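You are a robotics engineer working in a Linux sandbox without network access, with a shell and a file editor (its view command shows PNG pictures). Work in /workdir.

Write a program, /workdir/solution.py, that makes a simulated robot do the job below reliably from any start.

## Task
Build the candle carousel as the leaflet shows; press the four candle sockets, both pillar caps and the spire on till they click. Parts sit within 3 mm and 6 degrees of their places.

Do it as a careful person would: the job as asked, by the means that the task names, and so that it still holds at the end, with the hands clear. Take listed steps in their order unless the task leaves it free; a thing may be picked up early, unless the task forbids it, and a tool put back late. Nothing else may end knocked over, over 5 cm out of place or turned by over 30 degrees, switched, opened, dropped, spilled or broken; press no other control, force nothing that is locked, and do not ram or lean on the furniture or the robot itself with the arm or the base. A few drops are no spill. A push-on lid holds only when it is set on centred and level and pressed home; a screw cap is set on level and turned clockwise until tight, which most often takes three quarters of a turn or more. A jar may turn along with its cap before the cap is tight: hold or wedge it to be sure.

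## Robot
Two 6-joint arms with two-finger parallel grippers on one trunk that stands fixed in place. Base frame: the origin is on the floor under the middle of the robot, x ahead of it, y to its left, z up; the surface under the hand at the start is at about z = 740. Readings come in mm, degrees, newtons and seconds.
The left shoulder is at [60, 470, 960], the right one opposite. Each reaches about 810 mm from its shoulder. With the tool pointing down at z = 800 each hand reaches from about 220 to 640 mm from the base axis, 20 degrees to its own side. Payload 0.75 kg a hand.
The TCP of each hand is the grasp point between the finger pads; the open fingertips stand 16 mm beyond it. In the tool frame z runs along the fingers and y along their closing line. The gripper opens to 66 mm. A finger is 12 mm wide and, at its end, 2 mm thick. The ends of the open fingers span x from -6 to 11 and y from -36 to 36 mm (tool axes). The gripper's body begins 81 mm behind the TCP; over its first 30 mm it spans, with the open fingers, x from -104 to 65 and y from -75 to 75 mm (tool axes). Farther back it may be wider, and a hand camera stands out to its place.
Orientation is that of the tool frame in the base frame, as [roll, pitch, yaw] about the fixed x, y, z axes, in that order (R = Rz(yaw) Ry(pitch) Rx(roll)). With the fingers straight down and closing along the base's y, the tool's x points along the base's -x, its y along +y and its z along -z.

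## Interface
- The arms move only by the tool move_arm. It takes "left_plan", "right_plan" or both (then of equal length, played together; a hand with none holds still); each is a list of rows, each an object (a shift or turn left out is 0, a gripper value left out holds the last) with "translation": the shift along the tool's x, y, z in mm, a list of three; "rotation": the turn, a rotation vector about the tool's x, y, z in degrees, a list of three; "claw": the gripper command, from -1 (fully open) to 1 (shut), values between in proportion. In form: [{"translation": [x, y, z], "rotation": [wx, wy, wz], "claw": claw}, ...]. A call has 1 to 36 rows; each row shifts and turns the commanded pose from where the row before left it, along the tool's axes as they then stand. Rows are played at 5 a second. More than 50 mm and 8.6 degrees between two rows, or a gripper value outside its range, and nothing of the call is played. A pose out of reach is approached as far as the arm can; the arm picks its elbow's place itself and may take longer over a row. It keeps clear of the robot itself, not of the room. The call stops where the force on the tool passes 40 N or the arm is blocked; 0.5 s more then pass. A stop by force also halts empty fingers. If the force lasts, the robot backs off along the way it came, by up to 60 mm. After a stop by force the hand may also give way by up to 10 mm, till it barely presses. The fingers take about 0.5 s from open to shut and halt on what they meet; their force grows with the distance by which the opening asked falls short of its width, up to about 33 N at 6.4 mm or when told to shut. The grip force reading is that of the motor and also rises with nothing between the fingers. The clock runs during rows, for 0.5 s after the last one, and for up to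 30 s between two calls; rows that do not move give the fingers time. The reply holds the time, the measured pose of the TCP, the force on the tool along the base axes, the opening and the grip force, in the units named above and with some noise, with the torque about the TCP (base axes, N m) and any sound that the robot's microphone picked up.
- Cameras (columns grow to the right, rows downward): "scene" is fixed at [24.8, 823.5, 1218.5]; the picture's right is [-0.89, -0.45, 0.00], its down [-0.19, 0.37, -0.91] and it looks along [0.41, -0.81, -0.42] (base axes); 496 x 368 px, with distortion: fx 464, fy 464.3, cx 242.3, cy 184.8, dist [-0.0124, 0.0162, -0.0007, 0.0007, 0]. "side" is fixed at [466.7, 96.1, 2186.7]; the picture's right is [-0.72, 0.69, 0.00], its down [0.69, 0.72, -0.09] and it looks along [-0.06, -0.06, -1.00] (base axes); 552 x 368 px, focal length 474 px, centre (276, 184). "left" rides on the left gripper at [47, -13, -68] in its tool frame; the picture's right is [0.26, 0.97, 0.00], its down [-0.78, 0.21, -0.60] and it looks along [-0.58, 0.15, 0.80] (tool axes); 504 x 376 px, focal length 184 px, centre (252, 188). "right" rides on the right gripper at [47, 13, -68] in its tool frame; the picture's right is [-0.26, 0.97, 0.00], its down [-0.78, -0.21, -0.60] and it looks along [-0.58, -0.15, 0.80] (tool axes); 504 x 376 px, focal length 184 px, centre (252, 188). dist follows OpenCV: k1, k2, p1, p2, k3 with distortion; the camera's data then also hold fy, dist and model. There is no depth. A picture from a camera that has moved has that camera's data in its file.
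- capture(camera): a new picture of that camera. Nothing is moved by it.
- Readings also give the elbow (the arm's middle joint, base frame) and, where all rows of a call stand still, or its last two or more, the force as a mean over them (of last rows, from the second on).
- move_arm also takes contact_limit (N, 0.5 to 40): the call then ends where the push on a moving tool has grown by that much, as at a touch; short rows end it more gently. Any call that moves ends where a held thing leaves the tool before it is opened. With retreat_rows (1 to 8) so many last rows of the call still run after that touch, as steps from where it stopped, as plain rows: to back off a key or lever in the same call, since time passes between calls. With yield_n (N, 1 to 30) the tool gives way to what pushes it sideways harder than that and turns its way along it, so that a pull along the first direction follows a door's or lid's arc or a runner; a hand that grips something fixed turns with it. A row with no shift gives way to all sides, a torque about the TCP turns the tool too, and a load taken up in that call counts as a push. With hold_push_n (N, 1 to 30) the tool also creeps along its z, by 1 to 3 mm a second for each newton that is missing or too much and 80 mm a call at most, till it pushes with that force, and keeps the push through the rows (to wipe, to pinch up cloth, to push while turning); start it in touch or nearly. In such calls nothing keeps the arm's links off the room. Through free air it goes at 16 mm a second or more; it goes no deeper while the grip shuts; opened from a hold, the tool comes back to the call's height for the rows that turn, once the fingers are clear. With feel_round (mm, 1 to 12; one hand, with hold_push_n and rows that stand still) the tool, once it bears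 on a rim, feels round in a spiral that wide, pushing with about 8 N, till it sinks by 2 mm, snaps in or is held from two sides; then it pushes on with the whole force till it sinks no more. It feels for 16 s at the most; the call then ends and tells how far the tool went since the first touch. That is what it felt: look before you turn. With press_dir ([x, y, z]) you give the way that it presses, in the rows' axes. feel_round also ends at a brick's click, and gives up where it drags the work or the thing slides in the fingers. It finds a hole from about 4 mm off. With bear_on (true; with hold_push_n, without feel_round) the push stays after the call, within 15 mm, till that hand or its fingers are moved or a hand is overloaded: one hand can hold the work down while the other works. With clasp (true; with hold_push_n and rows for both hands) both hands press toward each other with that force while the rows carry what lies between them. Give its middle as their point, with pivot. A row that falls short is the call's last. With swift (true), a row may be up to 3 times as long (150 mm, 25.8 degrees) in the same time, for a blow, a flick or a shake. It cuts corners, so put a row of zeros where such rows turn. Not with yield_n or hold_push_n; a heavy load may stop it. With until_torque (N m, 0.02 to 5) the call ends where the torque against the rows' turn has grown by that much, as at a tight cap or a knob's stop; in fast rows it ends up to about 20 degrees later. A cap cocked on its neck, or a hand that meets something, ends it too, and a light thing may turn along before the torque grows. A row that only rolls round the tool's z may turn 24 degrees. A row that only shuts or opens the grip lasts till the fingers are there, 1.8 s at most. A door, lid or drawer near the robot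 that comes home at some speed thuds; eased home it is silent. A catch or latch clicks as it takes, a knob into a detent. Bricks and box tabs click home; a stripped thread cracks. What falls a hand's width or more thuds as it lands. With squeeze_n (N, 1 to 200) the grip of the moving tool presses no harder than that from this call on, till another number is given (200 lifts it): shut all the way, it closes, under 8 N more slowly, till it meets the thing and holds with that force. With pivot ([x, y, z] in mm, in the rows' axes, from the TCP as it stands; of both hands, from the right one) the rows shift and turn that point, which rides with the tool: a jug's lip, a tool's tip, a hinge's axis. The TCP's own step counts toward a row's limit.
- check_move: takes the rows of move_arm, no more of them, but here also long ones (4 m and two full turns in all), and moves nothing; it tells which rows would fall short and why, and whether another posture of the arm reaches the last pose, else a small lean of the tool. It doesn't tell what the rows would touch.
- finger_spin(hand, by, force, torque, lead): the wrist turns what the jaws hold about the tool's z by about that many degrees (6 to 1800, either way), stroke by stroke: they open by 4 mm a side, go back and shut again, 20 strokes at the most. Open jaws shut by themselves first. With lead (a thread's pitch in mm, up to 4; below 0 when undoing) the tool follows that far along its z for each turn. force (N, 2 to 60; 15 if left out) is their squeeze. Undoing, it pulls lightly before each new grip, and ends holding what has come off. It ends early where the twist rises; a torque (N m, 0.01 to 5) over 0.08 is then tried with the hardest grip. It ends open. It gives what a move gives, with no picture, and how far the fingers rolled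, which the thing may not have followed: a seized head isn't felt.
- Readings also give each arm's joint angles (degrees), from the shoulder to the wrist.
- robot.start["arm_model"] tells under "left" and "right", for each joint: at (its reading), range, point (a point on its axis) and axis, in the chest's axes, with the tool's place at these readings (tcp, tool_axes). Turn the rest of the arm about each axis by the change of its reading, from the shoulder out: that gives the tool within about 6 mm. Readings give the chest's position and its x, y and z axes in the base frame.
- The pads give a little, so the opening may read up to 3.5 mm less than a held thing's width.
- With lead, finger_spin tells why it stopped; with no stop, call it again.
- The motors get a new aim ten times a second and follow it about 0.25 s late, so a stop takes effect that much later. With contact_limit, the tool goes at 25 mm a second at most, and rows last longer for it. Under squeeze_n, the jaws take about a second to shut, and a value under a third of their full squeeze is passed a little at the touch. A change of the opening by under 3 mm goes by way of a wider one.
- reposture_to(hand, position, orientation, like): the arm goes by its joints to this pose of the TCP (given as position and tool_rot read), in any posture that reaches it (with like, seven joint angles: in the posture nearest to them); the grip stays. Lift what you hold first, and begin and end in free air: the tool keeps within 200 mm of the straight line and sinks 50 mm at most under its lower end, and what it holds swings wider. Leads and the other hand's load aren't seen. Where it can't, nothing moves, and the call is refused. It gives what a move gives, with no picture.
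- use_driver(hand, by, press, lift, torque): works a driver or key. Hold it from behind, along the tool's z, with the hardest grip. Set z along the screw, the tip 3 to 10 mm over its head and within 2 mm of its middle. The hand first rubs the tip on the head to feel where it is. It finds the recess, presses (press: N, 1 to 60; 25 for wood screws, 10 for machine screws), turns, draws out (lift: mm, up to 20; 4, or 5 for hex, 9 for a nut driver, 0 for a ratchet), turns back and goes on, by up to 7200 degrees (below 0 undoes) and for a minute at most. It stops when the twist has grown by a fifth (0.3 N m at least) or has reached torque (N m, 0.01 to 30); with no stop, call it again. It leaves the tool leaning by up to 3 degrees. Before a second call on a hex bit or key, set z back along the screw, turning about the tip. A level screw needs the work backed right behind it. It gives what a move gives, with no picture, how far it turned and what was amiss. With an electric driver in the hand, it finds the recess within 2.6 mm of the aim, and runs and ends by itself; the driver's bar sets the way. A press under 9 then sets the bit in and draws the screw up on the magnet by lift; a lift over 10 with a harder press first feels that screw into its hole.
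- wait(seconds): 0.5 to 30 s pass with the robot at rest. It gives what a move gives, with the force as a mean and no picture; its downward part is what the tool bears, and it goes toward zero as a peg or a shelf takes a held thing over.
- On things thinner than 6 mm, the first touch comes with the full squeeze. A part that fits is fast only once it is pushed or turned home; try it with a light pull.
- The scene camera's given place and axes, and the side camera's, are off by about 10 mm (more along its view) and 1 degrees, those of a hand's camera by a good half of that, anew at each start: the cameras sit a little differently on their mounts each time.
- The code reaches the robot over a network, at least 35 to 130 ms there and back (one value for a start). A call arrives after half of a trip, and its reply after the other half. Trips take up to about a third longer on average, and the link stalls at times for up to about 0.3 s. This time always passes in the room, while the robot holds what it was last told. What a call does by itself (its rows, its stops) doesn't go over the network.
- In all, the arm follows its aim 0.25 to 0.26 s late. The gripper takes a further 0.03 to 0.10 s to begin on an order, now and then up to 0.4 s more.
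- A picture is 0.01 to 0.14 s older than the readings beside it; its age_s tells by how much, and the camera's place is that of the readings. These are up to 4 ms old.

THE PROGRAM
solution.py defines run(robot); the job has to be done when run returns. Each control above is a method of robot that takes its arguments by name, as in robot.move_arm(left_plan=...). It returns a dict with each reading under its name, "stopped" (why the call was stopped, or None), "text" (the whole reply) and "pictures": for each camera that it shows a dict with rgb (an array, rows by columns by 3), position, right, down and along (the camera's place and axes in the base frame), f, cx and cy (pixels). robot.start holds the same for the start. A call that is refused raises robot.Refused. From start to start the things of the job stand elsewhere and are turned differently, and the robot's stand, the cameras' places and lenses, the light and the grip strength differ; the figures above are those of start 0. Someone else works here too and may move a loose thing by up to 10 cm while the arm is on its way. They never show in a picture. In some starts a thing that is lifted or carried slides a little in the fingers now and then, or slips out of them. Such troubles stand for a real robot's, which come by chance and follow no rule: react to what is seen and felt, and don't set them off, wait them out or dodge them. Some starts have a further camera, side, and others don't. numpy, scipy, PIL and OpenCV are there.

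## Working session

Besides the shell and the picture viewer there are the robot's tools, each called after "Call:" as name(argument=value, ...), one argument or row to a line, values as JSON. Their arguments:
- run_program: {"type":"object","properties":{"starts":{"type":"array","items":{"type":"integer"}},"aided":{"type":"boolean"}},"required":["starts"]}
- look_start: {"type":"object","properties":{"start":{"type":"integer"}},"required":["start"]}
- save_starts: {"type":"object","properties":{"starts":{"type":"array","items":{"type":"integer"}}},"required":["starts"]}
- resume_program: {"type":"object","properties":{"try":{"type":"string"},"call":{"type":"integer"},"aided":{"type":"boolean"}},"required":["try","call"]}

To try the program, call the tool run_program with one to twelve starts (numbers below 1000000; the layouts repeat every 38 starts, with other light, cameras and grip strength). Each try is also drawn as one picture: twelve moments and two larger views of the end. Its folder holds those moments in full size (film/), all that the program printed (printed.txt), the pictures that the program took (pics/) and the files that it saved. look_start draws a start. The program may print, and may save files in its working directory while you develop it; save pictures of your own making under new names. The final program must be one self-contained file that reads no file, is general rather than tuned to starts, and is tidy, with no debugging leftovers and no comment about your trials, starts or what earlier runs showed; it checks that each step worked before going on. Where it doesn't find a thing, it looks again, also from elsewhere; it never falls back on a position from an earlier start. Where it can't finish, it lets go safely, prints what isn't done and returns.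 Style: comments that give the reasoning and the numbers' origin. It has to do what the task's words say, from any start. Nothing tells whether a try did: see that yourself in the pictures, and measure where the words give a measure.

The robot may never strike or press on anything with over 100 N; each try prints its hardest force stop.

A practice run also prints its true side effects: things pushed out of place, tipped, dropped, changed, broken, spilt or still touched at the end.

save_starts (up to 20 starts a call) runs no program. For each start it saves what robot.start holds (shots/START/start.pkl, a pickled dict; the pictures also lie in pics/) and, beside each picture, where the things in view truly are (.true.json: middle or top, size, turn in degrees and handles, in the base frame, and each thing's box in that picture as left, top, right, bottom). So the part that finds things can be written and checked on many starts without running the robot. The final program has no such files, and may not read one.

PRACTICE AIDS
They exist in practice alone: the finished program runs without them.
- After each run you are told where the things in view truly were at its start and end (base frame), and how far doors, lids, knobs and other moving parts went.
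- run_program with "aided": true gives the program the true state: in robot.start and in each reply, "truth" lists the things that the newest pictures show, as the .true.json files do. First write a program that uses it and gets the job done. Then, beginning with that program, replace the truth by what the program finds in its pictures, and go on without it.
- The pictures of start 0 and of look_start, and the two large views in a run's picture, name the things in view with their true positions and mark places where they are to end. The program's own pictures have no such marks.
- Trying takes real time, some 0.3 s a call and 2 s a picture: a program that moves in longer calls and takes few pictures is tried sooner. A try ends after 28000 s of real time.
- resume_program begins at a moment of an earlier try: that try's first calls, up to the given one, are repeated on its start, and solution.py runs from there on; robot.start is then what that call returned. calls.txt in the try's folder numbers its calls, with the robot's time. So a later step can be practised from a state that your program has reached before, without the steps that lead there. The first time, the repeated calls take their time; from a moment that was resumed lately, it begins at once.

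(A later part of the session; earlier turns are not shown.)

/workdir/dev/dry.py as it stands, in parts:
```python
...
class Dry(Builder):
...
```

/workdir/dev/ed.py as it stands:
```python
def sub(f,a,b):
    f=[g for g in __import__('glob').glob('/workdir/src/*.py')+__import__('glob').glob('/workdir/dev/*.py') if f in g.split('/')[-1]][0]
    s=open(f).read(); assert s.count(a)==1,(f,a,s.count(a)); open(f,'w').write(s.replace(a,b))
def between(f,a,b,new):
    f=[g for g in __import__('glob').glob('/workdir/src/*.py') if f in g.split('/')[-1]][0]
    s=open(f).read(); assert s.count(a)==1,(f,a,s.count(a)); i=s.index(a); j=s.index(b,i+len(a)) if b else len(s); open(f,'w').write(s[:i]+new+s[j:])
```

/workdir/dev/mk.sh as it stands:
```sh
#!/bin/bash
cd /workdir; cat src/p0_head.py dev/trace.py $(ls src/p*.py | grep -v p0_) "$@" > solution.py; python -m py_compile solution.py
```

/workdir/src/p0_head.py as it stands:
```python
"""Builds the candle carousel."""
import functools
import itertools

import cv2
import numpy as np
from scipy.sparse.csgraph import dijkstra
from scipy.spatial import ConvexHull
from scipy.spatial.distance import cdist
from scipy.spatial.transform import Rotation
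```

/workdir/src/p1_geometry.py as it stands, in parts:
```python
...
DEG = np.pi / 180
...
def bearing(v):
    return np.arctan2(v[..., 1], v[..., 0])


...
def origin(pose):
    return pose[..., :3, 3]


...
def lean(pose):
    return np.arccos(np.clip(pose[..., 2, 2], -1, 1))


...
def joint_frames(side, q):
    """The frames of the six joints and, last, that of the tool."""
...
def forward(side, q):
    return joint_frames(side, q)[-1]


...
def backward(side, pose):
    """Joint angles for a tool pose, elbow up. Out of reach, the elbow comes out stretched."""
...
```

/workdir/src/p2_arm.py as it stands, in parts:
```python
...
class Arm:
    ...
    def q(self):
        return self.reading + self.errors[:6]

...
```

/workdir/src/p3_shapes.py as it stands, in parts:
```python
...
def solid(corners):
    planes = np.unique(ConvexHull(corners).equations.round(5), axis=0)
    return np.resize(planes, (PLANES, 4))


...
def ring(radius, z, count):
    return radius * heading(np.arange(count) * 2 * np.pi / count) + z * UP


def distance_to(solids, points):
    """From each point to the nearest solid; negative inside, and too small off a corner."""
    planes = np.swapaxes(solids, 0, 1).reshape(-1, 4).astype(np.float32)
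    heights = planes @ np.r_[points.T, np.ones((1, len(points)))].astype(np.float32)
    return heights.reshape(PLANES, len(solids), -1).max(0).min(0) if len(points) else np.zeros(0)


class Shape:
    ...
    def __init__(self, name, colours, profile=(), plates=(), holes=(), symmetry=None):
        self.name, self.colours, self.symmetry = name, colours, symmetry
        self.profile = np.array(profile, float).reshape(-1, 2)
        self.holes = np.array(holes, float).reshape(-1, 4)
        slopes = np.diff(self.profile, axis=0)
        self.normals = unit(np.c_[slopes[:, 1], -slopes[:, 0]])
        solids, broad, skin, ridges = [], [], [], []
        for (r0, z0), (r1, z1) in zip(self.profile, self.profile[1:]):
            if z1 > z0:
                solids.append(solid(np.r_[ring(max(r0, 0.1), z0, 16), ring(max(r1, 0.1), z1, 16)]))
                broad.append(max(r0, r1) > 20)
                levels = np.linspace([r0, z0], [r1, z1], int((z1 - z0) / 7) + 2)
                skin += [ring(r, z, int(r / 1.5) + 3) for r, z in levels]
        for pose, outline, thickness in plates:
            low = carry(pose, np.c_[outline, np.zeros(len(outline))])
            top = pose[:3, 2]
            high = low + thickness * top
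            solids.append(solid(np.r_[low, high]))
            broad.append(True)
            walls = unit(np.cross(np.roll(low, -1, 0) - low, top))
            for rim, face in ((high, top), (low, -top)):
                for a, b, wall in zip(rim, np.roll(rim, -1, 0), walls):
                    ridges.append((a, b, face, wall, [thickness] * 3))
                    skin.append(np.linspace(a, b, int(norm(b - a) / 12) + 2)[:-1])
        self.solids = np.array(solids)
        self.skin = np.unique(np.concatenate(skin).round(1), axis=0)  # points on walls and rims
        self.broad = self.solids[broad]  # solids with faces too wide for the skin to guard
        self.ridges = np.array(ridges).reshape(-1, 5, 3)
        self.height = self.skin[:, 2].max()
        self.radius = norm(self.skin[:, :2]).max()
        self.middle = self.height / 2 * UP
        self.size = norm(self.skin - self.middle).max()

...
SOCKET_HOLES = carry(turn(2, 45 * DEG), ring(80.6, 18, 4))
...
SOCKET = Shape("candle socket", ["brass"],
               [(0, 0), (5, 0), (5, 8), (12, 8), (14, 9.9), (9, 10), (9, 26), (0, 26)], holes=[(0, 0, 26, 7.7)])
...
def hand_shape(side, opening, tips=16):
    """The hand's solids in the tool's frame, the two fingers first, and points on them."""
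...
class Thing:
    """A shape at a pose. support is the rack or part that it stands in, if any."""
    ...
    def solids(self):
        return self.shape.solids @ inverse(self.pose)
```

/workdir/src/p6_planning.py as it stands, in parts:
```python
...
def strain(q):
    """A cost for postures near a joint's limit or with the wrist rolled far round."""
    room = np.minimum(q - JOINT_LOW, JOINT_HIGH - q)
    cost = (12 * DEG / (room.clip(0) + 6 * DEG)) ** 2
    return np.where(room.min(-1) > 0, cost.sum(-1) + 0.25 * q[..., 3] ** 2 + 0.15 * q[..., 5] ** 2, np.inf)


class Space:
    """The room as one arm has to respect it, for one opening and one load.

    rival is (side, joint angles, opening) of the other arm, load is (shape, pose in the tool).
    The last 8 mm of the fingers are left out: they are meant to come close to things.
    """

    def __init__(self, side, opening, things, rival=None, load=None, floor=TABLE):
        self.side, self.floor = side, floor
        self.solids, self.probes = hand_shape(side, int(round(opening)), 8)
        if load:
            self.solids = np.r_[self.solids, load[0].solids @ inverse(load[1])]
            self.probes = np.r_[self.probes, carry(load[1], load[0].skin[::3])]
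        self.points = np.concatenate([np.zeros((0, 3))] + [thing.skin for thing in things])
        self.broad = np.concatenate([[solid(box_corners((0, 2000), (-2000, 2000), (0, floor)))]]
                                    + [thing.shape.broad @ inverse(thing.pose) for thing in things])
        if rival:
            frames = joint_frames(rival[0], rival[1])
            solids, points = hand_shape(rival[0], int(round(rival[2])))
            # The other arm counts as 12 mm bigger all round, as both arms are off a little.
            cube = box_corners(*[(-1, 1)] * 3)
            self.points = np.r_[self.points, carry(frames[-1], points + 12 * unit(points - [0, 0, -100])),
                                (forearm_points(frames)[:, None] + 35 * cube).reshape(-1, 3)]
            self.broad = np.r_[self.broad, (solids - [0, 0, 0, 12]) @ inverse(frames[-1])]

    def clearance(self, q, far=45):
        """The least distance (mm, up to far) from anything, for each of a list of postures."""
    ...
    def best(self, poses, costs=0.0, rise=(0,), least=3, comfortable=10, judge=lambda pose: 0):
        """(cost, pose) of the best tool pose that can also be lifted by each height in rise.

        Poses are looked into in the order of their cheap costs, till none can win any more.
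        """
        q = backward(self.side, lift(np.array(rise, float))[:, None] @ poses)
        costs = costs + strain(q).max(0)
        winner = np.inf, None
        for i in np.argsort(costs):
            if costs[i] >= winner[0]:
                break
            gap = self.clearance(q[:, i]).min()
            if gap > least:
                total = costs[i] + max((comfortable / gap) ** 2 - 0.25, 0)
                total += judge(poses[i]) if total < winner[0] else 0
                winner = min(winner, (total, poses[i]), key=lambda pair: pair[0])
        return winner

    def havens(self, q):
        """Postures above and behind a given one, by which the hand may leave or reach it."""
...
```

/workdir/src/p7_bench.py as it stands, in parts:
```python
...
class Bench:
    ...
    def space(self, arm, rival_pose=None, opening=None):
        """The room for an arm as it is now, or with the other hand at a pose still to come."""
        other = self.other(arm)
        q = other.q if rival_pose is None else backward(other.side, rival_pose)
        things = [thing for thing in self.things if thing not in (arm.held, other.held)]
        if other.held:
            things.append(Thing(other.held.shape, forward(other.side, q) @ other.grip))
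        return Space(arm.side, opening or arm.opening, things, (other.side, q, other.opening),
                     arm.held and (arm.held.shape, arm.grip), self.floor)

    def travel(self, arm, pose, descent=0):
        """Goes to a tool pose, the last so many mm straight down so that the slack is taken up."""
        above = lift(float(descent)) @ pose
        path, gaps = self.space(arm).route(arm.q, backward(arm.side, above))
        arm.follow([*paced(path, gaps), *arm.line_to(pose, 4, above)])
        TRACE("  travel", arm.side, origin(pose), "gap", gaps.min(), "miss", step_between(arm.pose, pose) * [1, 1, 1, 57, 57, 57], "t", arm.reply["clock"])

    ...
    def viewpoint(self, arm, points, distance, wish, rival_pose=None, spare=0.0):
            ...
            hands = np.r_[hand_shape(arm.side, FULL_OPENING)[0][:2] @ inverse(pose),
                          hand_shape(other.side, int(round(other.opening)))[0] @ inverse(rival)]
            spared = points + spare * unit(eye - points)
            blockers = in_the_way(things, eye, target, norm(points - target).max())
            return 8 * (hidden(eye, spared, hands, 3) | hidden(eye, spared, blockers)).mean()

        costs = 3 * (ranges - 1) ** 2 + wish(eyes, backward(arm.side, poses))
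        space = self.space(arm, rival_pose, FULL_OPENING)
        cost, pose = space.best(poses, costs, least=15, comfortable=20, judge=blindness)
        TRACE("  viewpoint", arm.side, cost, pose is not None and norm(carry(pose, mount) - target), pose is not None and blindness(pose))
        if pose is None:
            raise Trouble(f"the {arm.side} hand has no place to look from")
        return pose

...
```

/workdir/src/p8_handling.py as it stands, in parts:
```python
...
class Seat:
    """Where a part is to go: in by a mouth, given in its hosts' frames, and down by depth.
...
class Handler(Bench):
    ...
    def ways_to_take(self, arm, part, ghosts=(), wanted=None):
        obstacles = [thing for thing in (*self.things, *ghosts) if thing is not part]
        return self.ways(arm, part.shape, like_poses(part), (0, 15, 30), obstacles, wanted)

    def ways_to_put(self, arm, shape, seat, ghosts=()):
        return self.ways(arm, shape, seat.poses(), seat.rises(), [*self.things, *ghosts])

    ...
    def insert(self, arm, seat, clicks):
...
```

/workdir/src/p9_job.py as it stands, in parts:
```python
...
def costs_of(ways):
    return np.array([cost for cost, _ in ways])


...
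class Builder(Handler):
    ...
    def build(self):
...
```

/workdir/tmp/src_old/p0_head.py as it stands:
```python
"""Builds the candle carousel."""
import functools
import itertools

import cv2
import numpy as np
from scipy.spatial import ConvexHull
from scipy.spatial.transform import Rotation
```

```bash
        """(cost, arm, part, grasp, seat) of the easiest way to bring one of the parts to one of the seats."""
        shape, moves = parts[0].shape, [(np.inf, None, None, None, None)]
        for arm in self.arms:
            takes = np.array([costs_of(self.ways_to_take(arm, part)) for part in parts]) + costs_of(grasps(shape))
            for seat in seats if takes.min() < np.inf else ():
                totals = takes + costs_of(self.ways_to_put(arm, shape, seat, ghosts))
                index, grasp = np.unravel_index(totals.argmin(), totals.shape)
                moves.append((totals.min(), arm, parts[index], grasp, seat))
        return min(moves, key=lambda move: move[0])

    def table_spots(self, shape, costs, ghosts=(), count=8):
        """Seats on free table top, where a map of costs over GRID is lowest."""
        room = cv2.distanceTransform((~taken_by([*self.things, *ghosts]) & (self.depth > 0)).astype(np.uint8),
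                                     cv2.DIST_L2, 5) * CELL
        half, seats = int(shape.radius / CELL) + 2, []
        for yaw in np.arange(0, 180, 45) * DEG if shape is BAR else [None]:
            gaps = cv2.erode(room, footprint(carry(turn(2, yaw or 0), shape.skin), -half * CELL, (2 * half + 1,) * 2))
            totals = np.where(gaps > 22, costs + (45 / gaps.clip(1, 70)) ** 2, np.inf)
            for _ in range(count if yaw is None else count // 2):
                spot = GRID.reshape(-1, 3)[totals.argmin()]
                if totals.min() < np.inf:
                    seats.append(Seat([], spot, 0, yaw))
                totals[norm(GRID - spot) < 50] = np.inf
        return seats

    def reaches(self):
        """Per arm, a map over GRID of the distance from its shoulder."""
        return np.array([norm((GRID - shoulder(arm.side))[..., :2]) for arm in self.arms])

    def set_aside(self, part, ghosts):
        """Moves a loose part to an easy spot among the others, clear of the ghosts."""
        costs = ((self.reaches().min(0) - 430) / 110) ** 2 + norm(GRID - origin(part.pose)) / 300
        costs[abs(GRID[..., 1] - origin(self.base.pose)[1]) > 480] = np.inf  # other people's things lie out there
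        spots = self.table_spots(part.shape, costs, ghosts)
        cost, arm, _, grasp, seat = self.cheapest_move([part], spots, ghosts)
        TRACE("ASIDE", part.shape.name, origin(part.pose), cost, arm and (arm.side, grasp, seat.mouth))
        if arm is None:
            raise Trouble(f"the {part.shape.name} cannot be moved out of the way")
        self.take(arm, part, grasp)
        self.put(arm, seat)

    def choose_station(self):
        """Where to build: near both shoulders, on the table, past the racks and past few parts."""
        start = origin(self.base.pose)
        spots = GRID[::2, ::2][(self.depth[::2, ::2] > 115) & (abs(GRID[::2, ::2, 1]) < 150)]
        spots = np.r_[[start], spots[spots[:, 0] < start[0]]]
        farther = np.maximum(*(norm((spots - shoulder(side))[:, :2]) for side in SIDES))
        lengths = norm(spots - start)
        costs = ((farther - 570).clip(0) / 30) ** 2 + lengths / 200 + (lengths > 0)
        swept = {}
        for thing in self.things:
            if thing is not self.base and not thing.support:
                rim = (thing.skin - start)[:, :2]
                along = (unit(spots - start)[:, :2] @ rim.T).clip(0, lengths[:, None])
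                gaps = norm(rim - along[..., None] * unit(spots - start)[:, None, :2]).min(1) - BASE.radius
                swept[thing] = gaps < min(20, gaps[0] - 4)
                costs += np.where(swept[thing], np.inf if thing.shape in STOCK else 1.5, 0)
        best = costs.argmin()
        return spots[best], [thing for thing in swept if swept[thing][best]]

    def prepare(self):
        """Draws the base to where both hands reach all of it, after moving parts out of the way.

        In the way is also a part that the growing carousel would keep the hands from.
        """
        station, parts = self.choose_station()
        TRACE("STATION", origin(self.base.pose), station, yaw_of(self.base.pose) / DEG)
        ghosts = ghost_carousel(standing(station, yaw_of(self.base.pose)))
        for part in self.things:
            if part.shape in LOOSE_PARTS and part.shape is not BUSH and part not in parts:
                now, later = (min(costs_of(self.ways_to_take(arm, part, extra)).min() for arm in self.arms)
                              for extra in ((), ghosts))
                if later > now + HAND_OVER_COST:
                    parts.append(part)
        ghosts += [Thing(BASE, shift(spot)) for spot in np.linspace(origin(self.base.pose), station, 5)]
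        for part in sorted(parts, key=lambda part: -part.shape.height):
            self.set_aside(part, ghosts)
        if norm(station - origin(self.base.pose)) > 15:
            self.draw_base(station)

    def draw_base(self, station):
        """Slides the base over the table with the shut fingers in its middle hole."""
        def plan(arm):
            hands = np.concatenate([hand_attitude(np.arange(0, 360, 10) * DEG, tilt) for tilt in TILTS])
            space = Space(arm.side, 0, [thing for thing in self.things if thing is not self.base])
            way = station - origin(self.base.pose)
            return space.best(shift(carry(self.base.pose, 20 * UP)) @ hands @ shift(-tips), 3 * hands[:, 2, 2], (0, 25),
                              judge=lambda pose: sum(space.best(shift([k * way]) @ pose)[0] for k in (0.3, 0.6, 1)))

        tips = np.array([5.0, 0.0, 14.0])
        arm = min(self.arms, key=lambda arm: plan(arm)[0])
        if plan(arm)[1] is None:
            raise Trouble("no hand reaches the middle of the base")
        self.rest(self.other(arm))
        self.inspect(arm, self.base, plan(arm)[1])
        arm.set_opening(0)
        self.travel(arm, lift(HOVER) @ plan(arm)[1], 12)
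        arm.grip = shift(tips)
        hole = Seat([self.base], 18 * UP, 5)
        arm.settle(tips, hole.mouth + 5 * UP, 1)
        self.lower(arm, hole)
        start = carry(arm.pose, tips)
        way = (station - origin(self.base.pose)) * [1, 1, 0]
        for _ in range(int(norm(way) / 15) + 6):
            done = (carry(arm.pose, tips) - start) @ unit(way)
            if done < norm(way) - 2:
                arm.inch(tips, start + min(done + 20, norm(way)) * unit(way))
        arm.follow([arm.q] * 2)
        self.rise(arm, 30)
        self.base.pose = shift(way) @ self.base.pose
        self.inspect(arm, self.base, arm.pose)
        TRACE("DRAWN", origin(self.base.pose), yaw_of(self.base.pose) / DEG)

    def occupant(self, seat, shape):
        """The part of a shape that is home in a seat, to within the task's measures, if any."""
        for part in self.things:
            if part.shape is shape and norm(origin(part.pose) - seat.home) < 3 and lean(part.pose) < 6 * DEG:
                return part

    def waysides(self, shape):
        """Seats in which a part can stand while it changes hands or grasps."""
        if shape in LOOSE_PARTS:
            return self.table_spots(shape, (self.reaches().max(0) - 500).clip(0) ** 2 / 100 ** 2)
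        if shape is CANDLE:
            seats = [Seat([thing], 26 * UP, HANDLING[shape].depth) for thing in self.things if thing.shape is SOCKET]
        else:
            seats = [Seat([self.base], hole, HANDLING[shape].depth) for hole in PILLAR_HOLES if shape is not TURNTABLE]
        return [seat for seat in seats if not self.occupant(seat, shape)]

    def first_leg(self, parts, seat, limit):
        """The first of two moves that bring a part to a seat for less than limit, or None."""
        shape, chosen = parts[0].shape, None
        for wayside in self.waysides(shape):
            if norm(wayside.mouth - seat.mouth) > 10:
                cost = HAND_OVER_COST + self.cheapest_move([Thing(shape, wayside.poses()[0])], [seat])[0]
                if cost < limit:
                    move = self.cheapest_move(parts, [wayside])
                    if cost + move[0] < limit:
                        limit, chosen = cost + move[0], move
        return chosen

    def turn_table(self, turntable, angle):
        """Turns the turntable by its spindle, by the angle or as far toward it as one stroke goes."""
        steps, strokes = max(round(abs(angle) / (10 * DEG)), 1), []
        for arm in self.arms:
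            space = Space(arm.side, HANDLING[TURNTABLE].width + FINGER_ROOM,
                          [thing for thing in self.things if thing is not turntable])
            for _, hand in grasps(TURNTABLE):
                poses = (like_poses(turntable) @ hand)[::1 if angle > 0 else -1]
                costs = np.array([space.best(pose[None], rise=(0, 30))[0] for pose in poses] * 2)
                strokes += [(costs[i:i + n + 1].max() + 0.4 * (steps - n), arm, poses[i], n)
                            for i in range(len(poses)) for n in range(1, min(steps, 12) + 1)]
        cost, arm, pose, steps = min(strokes, key=lambda stroke: stroke[0])
        TRACE("TURN", angle / DEG, cost, arm.side, steps)
        if cost == np.inf:
            raise Trouble("no hand can turn the turntable")
        self.rest(self.other(arm))
        hand = inverse(turntable.pose) @ pose
        view = self.inspect(arm, turntable, pose)
        self.grab(arm, turntable, turntable.pose @ hand, view)
        shares = (1 - np.cos(np.linspace(0, np.pi, 3 * steps + 3)[1:])) / 2
        turns = turntable.pose @ turn(2, np.sign(angle) * steps * 10 * DEG * shares) @ inverse(turntable.pose)
        arm.follow(backward(arm.side, turns @ arm.pose))
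        for thing in [turntable] + self.riders(turntable):
            thing.pose = turns[-1] @ thing.pose
        self.let_go(arm, TURNTABLE)

    def advance(self, shape, seats, threaded):
        """Makes one move toward filling one of the seats."""
        parts = [thing for thing in self.things if thing.shape is shape and not thing.built]
        # The seat farthest from the parts' own arm comes first, while the near ones are still free.
        side = min(SIDES, key=lambda side: sum(norm(part.middle - shoulder(side)) for part in parts))
        seats = sorted(seats, key=lambda seat: -norm(seat.mouth - shoulder(side)))
        move = self.cheapest_move(parts, seats if shape is TREE else seats[:1])
        if shape is TREE and move[0] > 4:
            turntable = seats[0].hosts[0]
            angle = wrap(bearing(shoulder(side) - turntable.middle) - bearing(seats[-1].mouth - turntable.middle))
            if abs(angle) > 25 * DEG:
                return self.turn_table(turntable, angle)
        if move[0] > HAND_OVER_COST + 2:
            move = self.first_leg(parts, seats[-1 if shape is TREE else 0], move[0]) or move
        cost, arm, part, grasp, seat = move
        if arm is None:
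            raise Trouble(f"no hand can bring a {shape.name} to its place")
        TRACE("MOVE", shape.name, arm.side, "cost", cost, "grasp", grasp, origin(part.pose), seat.mouth, "final" if seat in seats else "relay")
        self.take(arm, part, grasp)
        if seat in seats:
            self.put(arm, seat, HANDLING[shape].clicks, threaded)
            TRACE("PLACED", shape.name, origin(part.pose) - seat.home, lean(part.pose) / DEG, "t", arm.reply["clock"], TRUTH(part))
            part.built = True
            return seat, part
        self.put(arm, seat)

    def step(self, shape, places, threaded=None):
        """One step of the leaflet: a part of the shape for each (hosts, mouth). Returns the parts."""
        seats, parts = [Seat(hosts, mouth, HANDLING[shape].depth) for hosts, mouth in places], []
        for _ in range(4 * len(seats) + 2):
            if seats:
                done = self.advance(shape, seats, threaded)
                if done:
                    seats.remove(done[0])
                    parts.append(done[1])
        return parts

    def build(self):
        self.get_bearings()
        self.prepare()
        base = [self.base]
        sockets = self.step(SOCKET, [(base, hole) for hole in SOCKET_HOLES])
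        bush = self.step(BUSH, [(base, BASE.height * UP)])
        turntable = self.step(TURNTABLE, [(bush, BUSH.height * UP)])
        self.step(TREE, [(turntable, hole) for hole in TREE_HOLES])
        pillars = self.step(PILLAR, [(base, hole) for hole in PILLAR_HOLES])
        self.step(CANDLE, [([socket], SOCKET.height * UP) for socket in sockets])
        spindle = Seat(turntable, TURNTABLE.height * UP, 30, Seat(pillars, PILLAR.height * UP, 0).yaw)
        self.step(BAR, [(pillars, PILLAR.height * UP)], spindle)
        self.step(CAP, [([pillar], PILLAR.height * UP) for pillar in pillars])
        self.step(FAN, [(turntable, TURNTABLE.height * UP)])
        self.step(SPIRE, [(turntable, TURNTABLE.height * UP)])
        for arm in self.arms:
            self.rest(arm)


def run(robot):
    try:
        Builder(robot).build()
    except Exception:
        TRACE(traceback.format_exc())
        print(traceback.format_exc()[-200:])
E
python - <<'E'
import sys; sys.path.insert(0,'/workdir/dev')
from ed import *
sub('p2','''def trailing''','''class Lost(Trouble):
    """A thing is not where it was thought to be."""

    def __init__(self, thing):
        super().__init__(f"the {thing.shape.name} is not where it was")
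        self.thing = thing


def trailing''')
E
cat >> dev/trace.py <<'E'
def TRUTH(part):
    c = [t for t in _TRUTH[0] if part.shape.name in t["name"]]
    if not c: return ""
    t = min(c, key=lambda t: np.abs(part.middle - t["centre"]).sum())
    return "truth %s z %s tilt %s" % (t["centre"][:2], t["foot_top_z"], t["tilt"])
cv2.setNumThreads(1)

E
cat > dev/dry.py <<'E'
"""plan-only run of the whole job on the things found in a logged survey"""
import sys; sys.path.insert(0,'/workdir/dev')
import lab
from lab import *
OUT=[]
lab.TRUTH=lambda p:''
def tr(*a):
    if a[0]=='MOVE': OUT.append('%s%s%.0f%s'%(a[1].split()[-1][:3],a[2][0].upper(),a[4],'' if a[-1]=='final' else '~'))
    if a[0]=='ASIDE': OUT.append('aside:%s%.0f'%(a[1].split()[-1][:3],a[3]))
    if a[0]=='TURN': OUT.append('turn%d/%.0f'%(a[4]*10,a[1]))
    if a[0]=='STATION': OUT.append('(%.0f,%.0f)->(%.0f,%.0f) y%.0f'%(*a[1][:2],*a[2][:2],a[3]))
    if a[0]=='  travel' and a[4]<3: OUT.append('gap%.0f'%a[4])
    if a[0]=='  viewpoint' and (a[4]>2.5 or a[3]>290): OUT.append('view%.0f/%.1f'%(a[3],a[4]))
    if VERB: print(*a)
VERB=os.environ.get('V'); lab.TRACE=tr
class DA(FA):
    line_to=Arm.line_to; reply={'clock':0}; rows=0
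    def follow(s,path,opening=None):
        if joint_room(np.array(path)).min()<-6*DEG: OUT.append('limit%.0f'%(joint_room(np.array(path)).min()/DEG))
        s.reading=path[-1]-s.errors[:6]; DA.rows+=len(path)+4
    def set_opening(s,w,rows=1): s.opening=w or s.width; DA.rows+=5
    def inch(s,p,t): s.follow([backward(s.side,shift(t-carry(s.pose,p))@s.pose)]); return np.zeros(3)
    def settle(s,p,t,tol): return s.inch(p,t)
    def press(s,*a): pass
class Dry(Builder):
    def __init__(s,run):
        s.arms=[DA(x) for x in SIDES]; s.floor=TABLE; s.random=np.random.default_rng(0); s.run=run
    def get_bearings(s):
        f=f'/workdir/tmp/inv_{s.run}.pkl'
        if not os.path.exists(f):
            L=load(s.run); L=[e for e in L if not e['things']]; A={x:FA(x,L[-1]['errors'][x]) for x in SIDES}; V=[vw(e,A) for e in L]
            s.base=find(BASE,standing_attitudes(BASE),V,[],IN_REACH,1)[0][1]
            T,m=s.inventory(V); print([x.name for x in m]) if m else 0
            pickle.dump(([(t.shape.name,t.pose,T.index(t.support) if t.support else None) for t in T],s.depth),open(f,'wb'))
        R,s.depth=pickle.load(open(f,'rb')); s.things=[Thing(SH[n],p) for n,p,_ in R]; s.base=s.things[0]
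        for t,r in zip(s.things,R): t.support=None if r[2] is None else s.things[r[2]]
        for a in s.arms: a.reading=backward(a.side,survey_pose(a.side,*SURVEY[0])); a.width=0
    def picture(s,a): return None
    def measure(s,part,*a,**k):
        for x in s.arms: x.width=HANDLING[part.shape].width if part.shape in HANDLING else 0
        return True
    def gauge(s,*a,**k): return True
    def audit(s,*a,**k): pass
    def lower(s,arm,seat): arm.inch(origin(arm.grip),seat.home); arm.heard='click'; return 0
if __name__=='__main__':
  for run in sys.argv[1:]:
    OUT.clear(); t=time.time(); DA.rows=0
    try: Dry(run).build()
    except Trouble as e: OUT.append('FAIL '+str(e))
    print(run[4:],' '.join(OUT),'| cpu %.0f rows %.0fs'%(time.time()-t,DA.rows/5),flush=True)
E
(python dev/dry.py 012_start{1,2,5,7,9,12} > tmp/d1.txt 2>&1 &  python dev/dry.py 012_start{13,21,25,27,30,35} > tmp/d2.txt 2>&1; wait); cat tmp/d1.txt tmp/d2.txt
```

```text
Traceback (most recent call last):
  File "/workdir/dev/dry.py", line 3, in <module>
    import lab
  File "/workdir/dev/lab.py", line 4, in <module>
    for _f in sorted(glob.glob('/workdir/src/p*.py')): exec(compile(open(_f).read(),_f,'exec'))
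                                                       ~~~~^^^^^^^^^^^^^^^^^^^^^^^^^^^^^^^^^^^^
  File "/workdir/src/p8_handling.py", line 12, in <module>
    Handling = collections.namedtuple("Handling", "width pinches depth clicks")
               ^^^^^^^^^^^
NameError: name 'collections' is not defined. Did you forget to import 'collections'?
Traceback (most recent call last):
  File "/workdir/dev/dry.py", line 3, in <module>
    import lab
  File "/workdir/dev/lab.py", line 4, in <module>
    for _f in sorted(glob.glob('/workdir/src/p*.py')): exec(compile(open(_f).read(),_f,'exec'))
                                                       ~~~~^^^^^^^^^^^^^^^^^^^^^^^^^^^^^^^^^^^^
  File "/workdir/src/p8_handling.py", line 12, in <module>
    Handling = collections.namedtuple("Handling", "width pinches depth clicks")
               ^^^^^^^^^^^
NameError: name 'collections' is not defined. Did you forget to import 'collections'?
```

```bash
cd /workdir && sed -i 's/^import functools/import collections\nimport functools/' src/p0_head.py && sed -i 's/\$(ls src/$(LC_ALL=C ls src/' dev/mk.sh && cat > dev/dryall.sh <<'E'
#!/bin/bash
cd /workdir; ls tmp/inv_*.pkl | sed 's/.*inv_//; s/.pkl//' | xargs -P2 -n1 python dev/dry.py 2>&1
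E
chmod +x dev/dryall.sh; (python dev/dry.py 012_start{1,2,5,7,9,12} > tmp/d1.txt 2>&1 &  python dev/dry.py 012_start{13,21,25,27,30,35} > tmp/d2.txt 2>&1; wait); cat tmp/d1.txt tmp/d2.txt
```

```text
start1 (463,-67)->(380,-4) y-87 socR2 FAIL the right arm has no free way | cpu 8 rows 46s
start2 (563,-95)->(452,-44) y89 aside:cap2 socR3 FAIL the right arm has no free way | cpu 10 rows 78s
start5 (543,68)->(444,-4) y-85 aside:bar3 socL4 FAIL the left arm has no free way | cpu 8 rows 81s
start7 (601,71)->(452,44) y-88 aside:tre1 aside:cap2 socL3 FAIL the left arm has no free way | cpu 10 rows 104s
start9 (481,-5)->(444,-4) y-87 socL4 FAIL the left arm has no free way | cpu 7 rows 51s
start12 (546,15)->(404,4) y76 socL3 FAIL the left arm has no free way | cpu 8 rows 48s
start13 (553,83)->(404,4) y89 aside:tre1 aside:bus1 aside:bar3 socL3 FAIL the left arm has no free way | cpu 8 rows 135s
start21 (530,86)->(372,12) y76 aside:tre1 aside:bus1 socL2 FAIL the left arm has no free way | cpu 9 rows 110s
start25 (613,89)->(460,4) y9 aside:tre1 aside:spi2 aside:cap2 socL4 FAIL the left arm has no free way | cpu 9 rows 137s
start27 (572,80)->(428,-4) y-3 aside:tre1 aside:tre1 socL4 FAIL the left arm has no free way | cpu 9 rows 109s
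start30 (527,157)->(356,20) y1 aside:spi3 aside:cap2 aside:cap2 socL2 FAIL the left arm has no free way | cpu 11 rows 143s
start35 (583,143)->(412,4) y-85 aside:tre1 aside:tre1 aside:bar4 socL3 FAIL the left arm has no free way | cpu 9 rows 145s
```

```bash
cd /workdir && V=1 python dev/dry.py 012_start9 | tail -12; cat > tmp/t.py <<'E'
import sys; sys.path.insert(0,'dev')
from dry import *
b=Dry('012_start9')
try: b.build()
except Trouble: import traceback; print(traceback.format_exc()[-700:])
a=b.arms[0]; print(a.q/DEG,a.opening,b.space(a).clearance([a.q]), a.grip)
for p in b.things:
    if p.shape is SOCKET: print(costs_of(b.ways_to_take(a,p)))
for h in SOCKET_HOLES: print(costs_of(b.ways_to_put(a,SOCKET,Seat([b.base],h,8))))
E
python tmp/t.py
```

```text
  viewpoint right 1.4072014184853265 190.35723149508772 0.0
  travel right [395.13  16.15 857.94] gap 29.8138427734375 miss [ 0. -0.  0. -0.  0.  0.] t 0
DRAWN [444.    -4.   739.96] -87.14929543755375
MOVE candle socket left cost 3.8390816731015915 grasp 4 [312.05 209.51 749.27] [503.76 -58.09 757.96] final
  travel right [ 380. -470. 1000.] gap 45.0 miss [ 0.  0.  0. -0. -0. -0.] t 0
  viewpoint left 2.0023898373559197 146.23366781578207 0.0
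  travel left [269.23 209.97 833.96] gap 41.827880859375 miss [ 0. -0.  0. -0.  0. -0.] t 0
  travel left [310.17 207.23 802.11] gap 20.27627944946289 miss [ 0. -0. -0. -0.  0. -0.] t 0
  shut 18 [0. 0. 0.] moved [ 0.  0. -0.]
  viewpoint right 2.9713277029918945 175.25677158451907 0.0
  travel right [ 442.72 -121.77  830.14] gap 34.813873291015625 miss [ 0. -0.  0.  0. -0.  0.] t 0
start9 (481,-5)->(444,-4) y-87 socL4 FAIL the left arm has no free way | cpu 2 rows 51s
, in step
    done = self.advance(shape, seats, threaded)
  File "/workdir/src/p9_job.py", line 208, in advance
    self.put(arm, seat, HANDLING[shape].clicks, threaded)
    ~~~~~~~~^^^^^^^^^^^^^^^^^^^^^^^^^^^^^^^^^^^^^^^^^^^^^
  File "/workdir/src/p8_handling.py", line 270, in put
    self.travel(arm, pose, 8)
    ~~~~~~~~~~~^^^^^^^^^^^^^^
  File "/workdir/src/p7_bench.py", line 43, in travel
    path, gaps = self.space(arm).route(arm.q, backward(arm.side, above))
                 ~~~~~~~~~~~~~~~~~~~~~^^^^^^^^^^^^^^^^^^^^^^^^^^^^^^^^^^
  File "/workdir/src/p6_planning.py", line 105, in route
    raise Trouble(f"the {self.side} arm has no free way")
lab.Trouble: the left arm has no free way

[ -64.34   29.51  109.44   38.17   64.83 -138.77] 18 [3.3] [[ 0.68 -0.39 -0.62 16.66]
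 [-0.5  -0.87  0.   -0.  ]
 [-0.53  0.31 -0.79 26.12]
 [ 0.    0.    0.    1.  ]]
[0.67 1.34 1.63 1.85 2.12 2.46 2.96]
[0.62 1.31 1.57 1.8  2.05 2.95 4.6 ]
[0.56 1.17 1.48 1.73 1.94 2.28 3.24]
[0.5  1.03 1.41 1.63 1.83 2.04 2.28]
[ inf  inf  inf 3.54 1.79 2.25 3.37]
[ inf 0.96 0.86 1.17 1.46 1.84 2.14]
[0.58 0.59 0.91 1.29 1.51 1.85 2.06]
[ inf 2.46 0.99 1.1  1.46 1.8  2.3 ]
```

```bash
cd /workdir && python - <<'E'
import sys; sys.path.insert(0,'/workdir/dev')
from ed import *
sub('p3','solids, broad, skin, ridges = [], [], [], []','solids, bulk, broad, skin, ridges = [], [], [], [], []')
sub('p3','''                broad.append(max(r0, r1) > 20)
''','''                bulk.append(solid(np.r_[ring(max(r0, r1), z0, 16), ring(max(r0, r1), z1, 16)]))
                broad.append(max(r0, r1) > 20)
''')
sub('p3','''            broad.append(True)
''','''            bulk.append(solids[-1])
            broad.append(True)
''')
sub('p3','''        self.broad = self.solids[broad]  # solids with faces too wide for the skin to guard
''','''        self.bulk = np.array(bulk)     # the solids with cones filled out, for distance_to()
        self.broad = self.bulk[broad]  # those with faces too wide for the skin to guard
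''')
sub('p6','load[0].solids','load[0].bulk')
sub('p6','''        self.solids, self.probes = hand_shape(side, int(round(opening)), 8)
''','''        self.solids, self.probes = hand_shape(side, round(opening), 8)[0], hand_shape(side, round(opening), 2)[1]
''')
sub('p6','The last 8 mm of the fingers are left out: they are meant to come close to things.','The very ends of the fingers are left out: they are meant to come close to what is below.')
sub('p6','max((comfortable / gap) ** 2 - 0.25, 0)','max((comfortable / gap) ** 2 - 0.6, 0)')
sub('p6','0.15 * q[..., 5] ** 2','0.3 * q[..., 5] ** 2')
sub('p7','least=15, comfortable=20','least=15, comfortable=25')
E
dev/dryall.sh
```

```text
start1 (463,-67)->(380,-4) y-87 socR2 socL2 socL2 socL2 busR3 turR1 treL4 turn110/-114 treR4 turn120/-124 treR5 pilR2 pilR1 canR5 gap-23 gap-25 canL2 canL2 canL2 barR2 capR1 capL3 fanL1 spiR1 | cpu 21 rows 876s
start12 (546,15)->(404,4) y76 socL3 socL2 socL2 socL2 busR1 turR1 treL4 gap-43 gap-33 treR4 turn110/-106 treR5 pilR4 pilR1 canL1~ canR1 gap-33 gap-27 canL2 canL2 canL2 barR2 capR1 capL1 fanL1 spiR2 | cpu 24 rows 877s
start2 (563,-95)->(452,-44) y89 aside:cap1 socR2 FAIL the left arm has no free way | cpu 2 rows 70s
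start13 (553,83)->(404,4) y89 aside:tre1 aside:bus1 aside:bar1 socL3 socL2 socL2 socL2 busR1 turR1 treR4 turn100/-96 treR4 turn120/-116 treR5 pilR3 pilR1 canL1~ canR2 FAIL the left arm has no free way | cpu 15 rows 646s
start21 (530,86)->(372,12) y76 aside:tre1 aside:bus1 socL2 socL2 socL2 socL2 busL1 turR1 treR4 gap-26 gap-21 turn70/-73 treR4 turn120/-123 treR5 pilR2 pilR1 canL1~ canR1 gap-37 gap-31 canL2 canL1 canL1 barR2 capR3 capR2 fanL1 spiR2 | cpu 22 rows 960s
start25 (613,89)->(460,4) y9 aside:tre1 aside:spi1 aside:cap1 socL4 socL2 socL2 socL2 busR1 turR1 treR4 turn110/-110 treR4 turn120/-120 treR4 pilR3 pilR4 canL1~ canR2 gap-18 gap-12 canL6 canL1 canL1 barR2 capL2 capL1 fanL1 spiR2 | cpu 18 rows 971s
start27 (572,80)->(428,-4) y-3 aside:tre1 aside:tre1 socL4 socL2 socL2 socL2 busR1 turR1 treL4 gap-45 FAIL the left arm has no free way | cpu 8 rows 341s
start30 (527,157)->(356,20) y1 aside:spi1 aside:cap1 aside:cap1 socL2 socL2 socL2 socL2 busR1 turR1 turn30/29 treR4 turn120/119 treR5 turn120/119 treR4 pilR1 pilR1 canL4 FAIL the left arm has no free way | cpu 15 rows 647s
start35 (583,143)->(412,4) y-85 aside:tre1 aside:tre1 aside:bar3 socL3 socL2 socL2 socL2 busR1 turR1 turn40/37 treR4 treR5 turn120/117 treL5 pilR2 pilR3 canL1~ canR2 gap-46 gap-40 canL2 canL2 canL2 barL2 capR3 capR2 fanL1 spiR2 | cpu 25 rows 1005s
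start5 (543,68)->(444,-4) y-85 aside:bar2 socL4 socL3 socL2 socL2 busR1 turR1 treR4 turn100/-99 treR4 turn120/-119 treR5 pilR2 pilR1 canL1~ canR2 FAIL the left arm has no free way | cpu 13 rows 579s
start9 (481,-5)->(444,-4) y-87 socL4 socL3 socL2 socL2 busR3 turR1 treL4 treR4 turn110/-109 treR5 pilR3 pilR1 canR7 gap-30 FAIL the right arm has no free way | cpu 13 rows 503s
start7 (601,71)->(452,44) y-88 aside:tre1 aside:cap1 socL3 socL2 socL2 socL2 busR2 turR1 view173/2.7 treR4 treL4 gap2 turn100/-97 treR4 pilR5 pilR1 canL1~ canR3 gap-37 gap-34 canL1 canL2 canL1 barR3 capR2 capL1 fanL1 spiR3 | cpu 20 rows 892s
```

```bash
cd /workdir && python - <<'E'
import sys; sys.path.insert(0,'/workdir/dev')
from ed import *
sub('p6','things, rival=None, load','things, rivals=(), load')
sub('p6','''        if rival:
            frames = joint_frames(rival[0], rival[1])
            solids, points = hand_shape(rival[0], int(round(rival[2])))
''','''        for rival, q in rivals:
            frames = joint_frames(rival.side, q)
            solids, points = hand_shape(rival.side, round(rival.opening))
''')
sub('p6','rival is (side, joint angles, opening) of the other arm, load is (shape, pose in the tool).','rivals lists (other arm, its joint angles), load is (shape, its pose in the tool).')
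between('p7','        """The room for an arm as it is now','    def travel','''        """The room for an arm as it is now, and with the other hand at a pose still to come."""
        other = self.other(arm)
        postures = [other.q] + ([] if rival_pose is None else [backward(other.side, rival_pose)])
        things = [thing for thing in self.things if thing not in (arm.held, other.held)]
        if other.held:
            things += [Thing(other.held.shape, forward(other.side, q) @ other.grip) for q in postures]
        return Space(arm.side, opening or arm.opening, things, [(other, q) for q in postures],
                     arm.held and (arm.held.shape, arm.grip), self.floor)

''')
E
sed -i 's/int(round(\([a-z.]*opening\)))/round(\1)/g' src/*.py
dev/dryall.sh | sed -E 's/ (soc|bus|tur|pil|can|cap|fan|spi|bar)[LR][0-3]\b//g'
```

```text
start1 (463,-67)->(380,-4) y-87 treL4 turn110/-114 treR4 turn120/-124 treR5 canR5 | cpu 20 rows 858s
start12 (546,15)->(404,4) y76 treL4 treR4 turn110/-106 treR5 pilR4~ | cpu 21 rows 847s
start2 (563,-95)->(452,-44) y89 aside:cap1 treR4 turn110/-113 treR5 turn120/-123 treR10 canR7 FAIL the left arm has no free way | cpu 13 rows 554s
start13 (553,83)->(404,4) y89 aside:tre1 aside:bus1 aside:bar1 treR4 turn100/-96 treR4 turn120/-116 treR5~ | cpu 21 rows 972s
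start21 (530,86)->(372,12) y76 aside:tre1 aside:bus1 treR4 turn70/-73 treR4 turn120/-123 treR5~ | cpu 21 rows 936s
start25 (613,89)->(460,4) y9 aside:tre1 aside:spi1 aside:cap1 socL4 treR4 turn110/-110 treR4 turn120/-120 treR4 pilR4~ canL6 | cpu 17 rows 967s
start27 (572,80)->(428,-4) y-3 aside:tre1 aside:tre1 socL4 treL4 treR4 turn100/-98 treR6 canL4~ canL4 FAIL the cross bar cannot be put down as it is held | cpu 17 rows 730s
start30 (527,157)->(356,20) y1 aside:spi1 aside:cap1 aside:cap1 turn30/29 treR4 turn120/119 treR5 turn120/119 treR4 canL4 FAIL the left arm has no free way | cpu 15 rows 647s
start5 (543,68)->(444,-4) y-85 aside:bar2 socL4 treR4 turn100/-99 treR4 turn120/-119 treR5~ capR15 | cpu 19 rows 903s
start35 (583,143)->(412,4) y-85 aside:tre1 aside:tre1 aside:bar3 turn40/37 treR4 treR5 turn120/117 treL5~ | cpu 23 rows 984s
start9 (481,-5)->(444,-4) y-87 socL4 treL4 treR4 turn110/-109 treR5 canR7 FAIL the right arm has no free way | cpu 13 rows 500s
start7 (601,71)->(452,44) y-88 aside:tre1 aside:cap1 view173/2.7 treR4 treL4 turn100/-97 treR4 pilR5~ | cpu 19 rows 872s
```

```bash
cd /workdir && cat > tmp/t.py <<'E'
import sys; sys.path.insert(0,'dev')
from dry import *
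R=Space.route
def route(s,a,g):
    try: return R(s,a,g)
    except Trouble:
        for q in (a,g): P=forward(s.side,q); print(s.side,origin(P),q/DEG,'tilt %.0f yaw %.0f'%(180-lean(P)/DEG,bearing(-P[:3,0])/DEG),s.clearance([q]),s.clearance(s.havens(q)))
        raise
Space.route=route
for r in sys.argv[1:]:
    b=Dry(r)
    try: b.build()
    except Trouble as e: print(e,origin(b.base.pose))
E
python tmp/t.py 012_start30 012_start9
```

```text
left [354.84 222.21 831.14] [-40.26  13.89 120.65   0.74  33.46  -2.53] tilt 12 yaw -38 [14.] [43.11 45.   45.   45.   39.99 45.   45.   34.   45.   45.  ]
left [414.25 -36.62 851.17] [-53.31  56.19  39.72  -5.59  73.4   27.79] tilt 12 yaw -80 [13.64] [15.85 10.52  5.08 -7.3  15.12 45.  ]
the left arm has no free way [356.    20.   739.82]
right [364.07 197.11 829.99] [ 69.67  63.02  45.57 -40.44  24.33  49.45] tilt 54 yaw 50 [14.] [  6.43 -11.76 -26.09  -8.82  -7.09   1.73  -8.92 -29.8  -21.15]
right [504.63 -63.01 849.68] [  27.67   50.08   67.69   62.25   60.58 -104.57] tilt 54 yaw 100 [15.] [33.71 35.48 34.29 40.84 41.45 45.   45.    1.57  8.93 30.41]
the right arm has no free way [444.    -4.   739.96]
```

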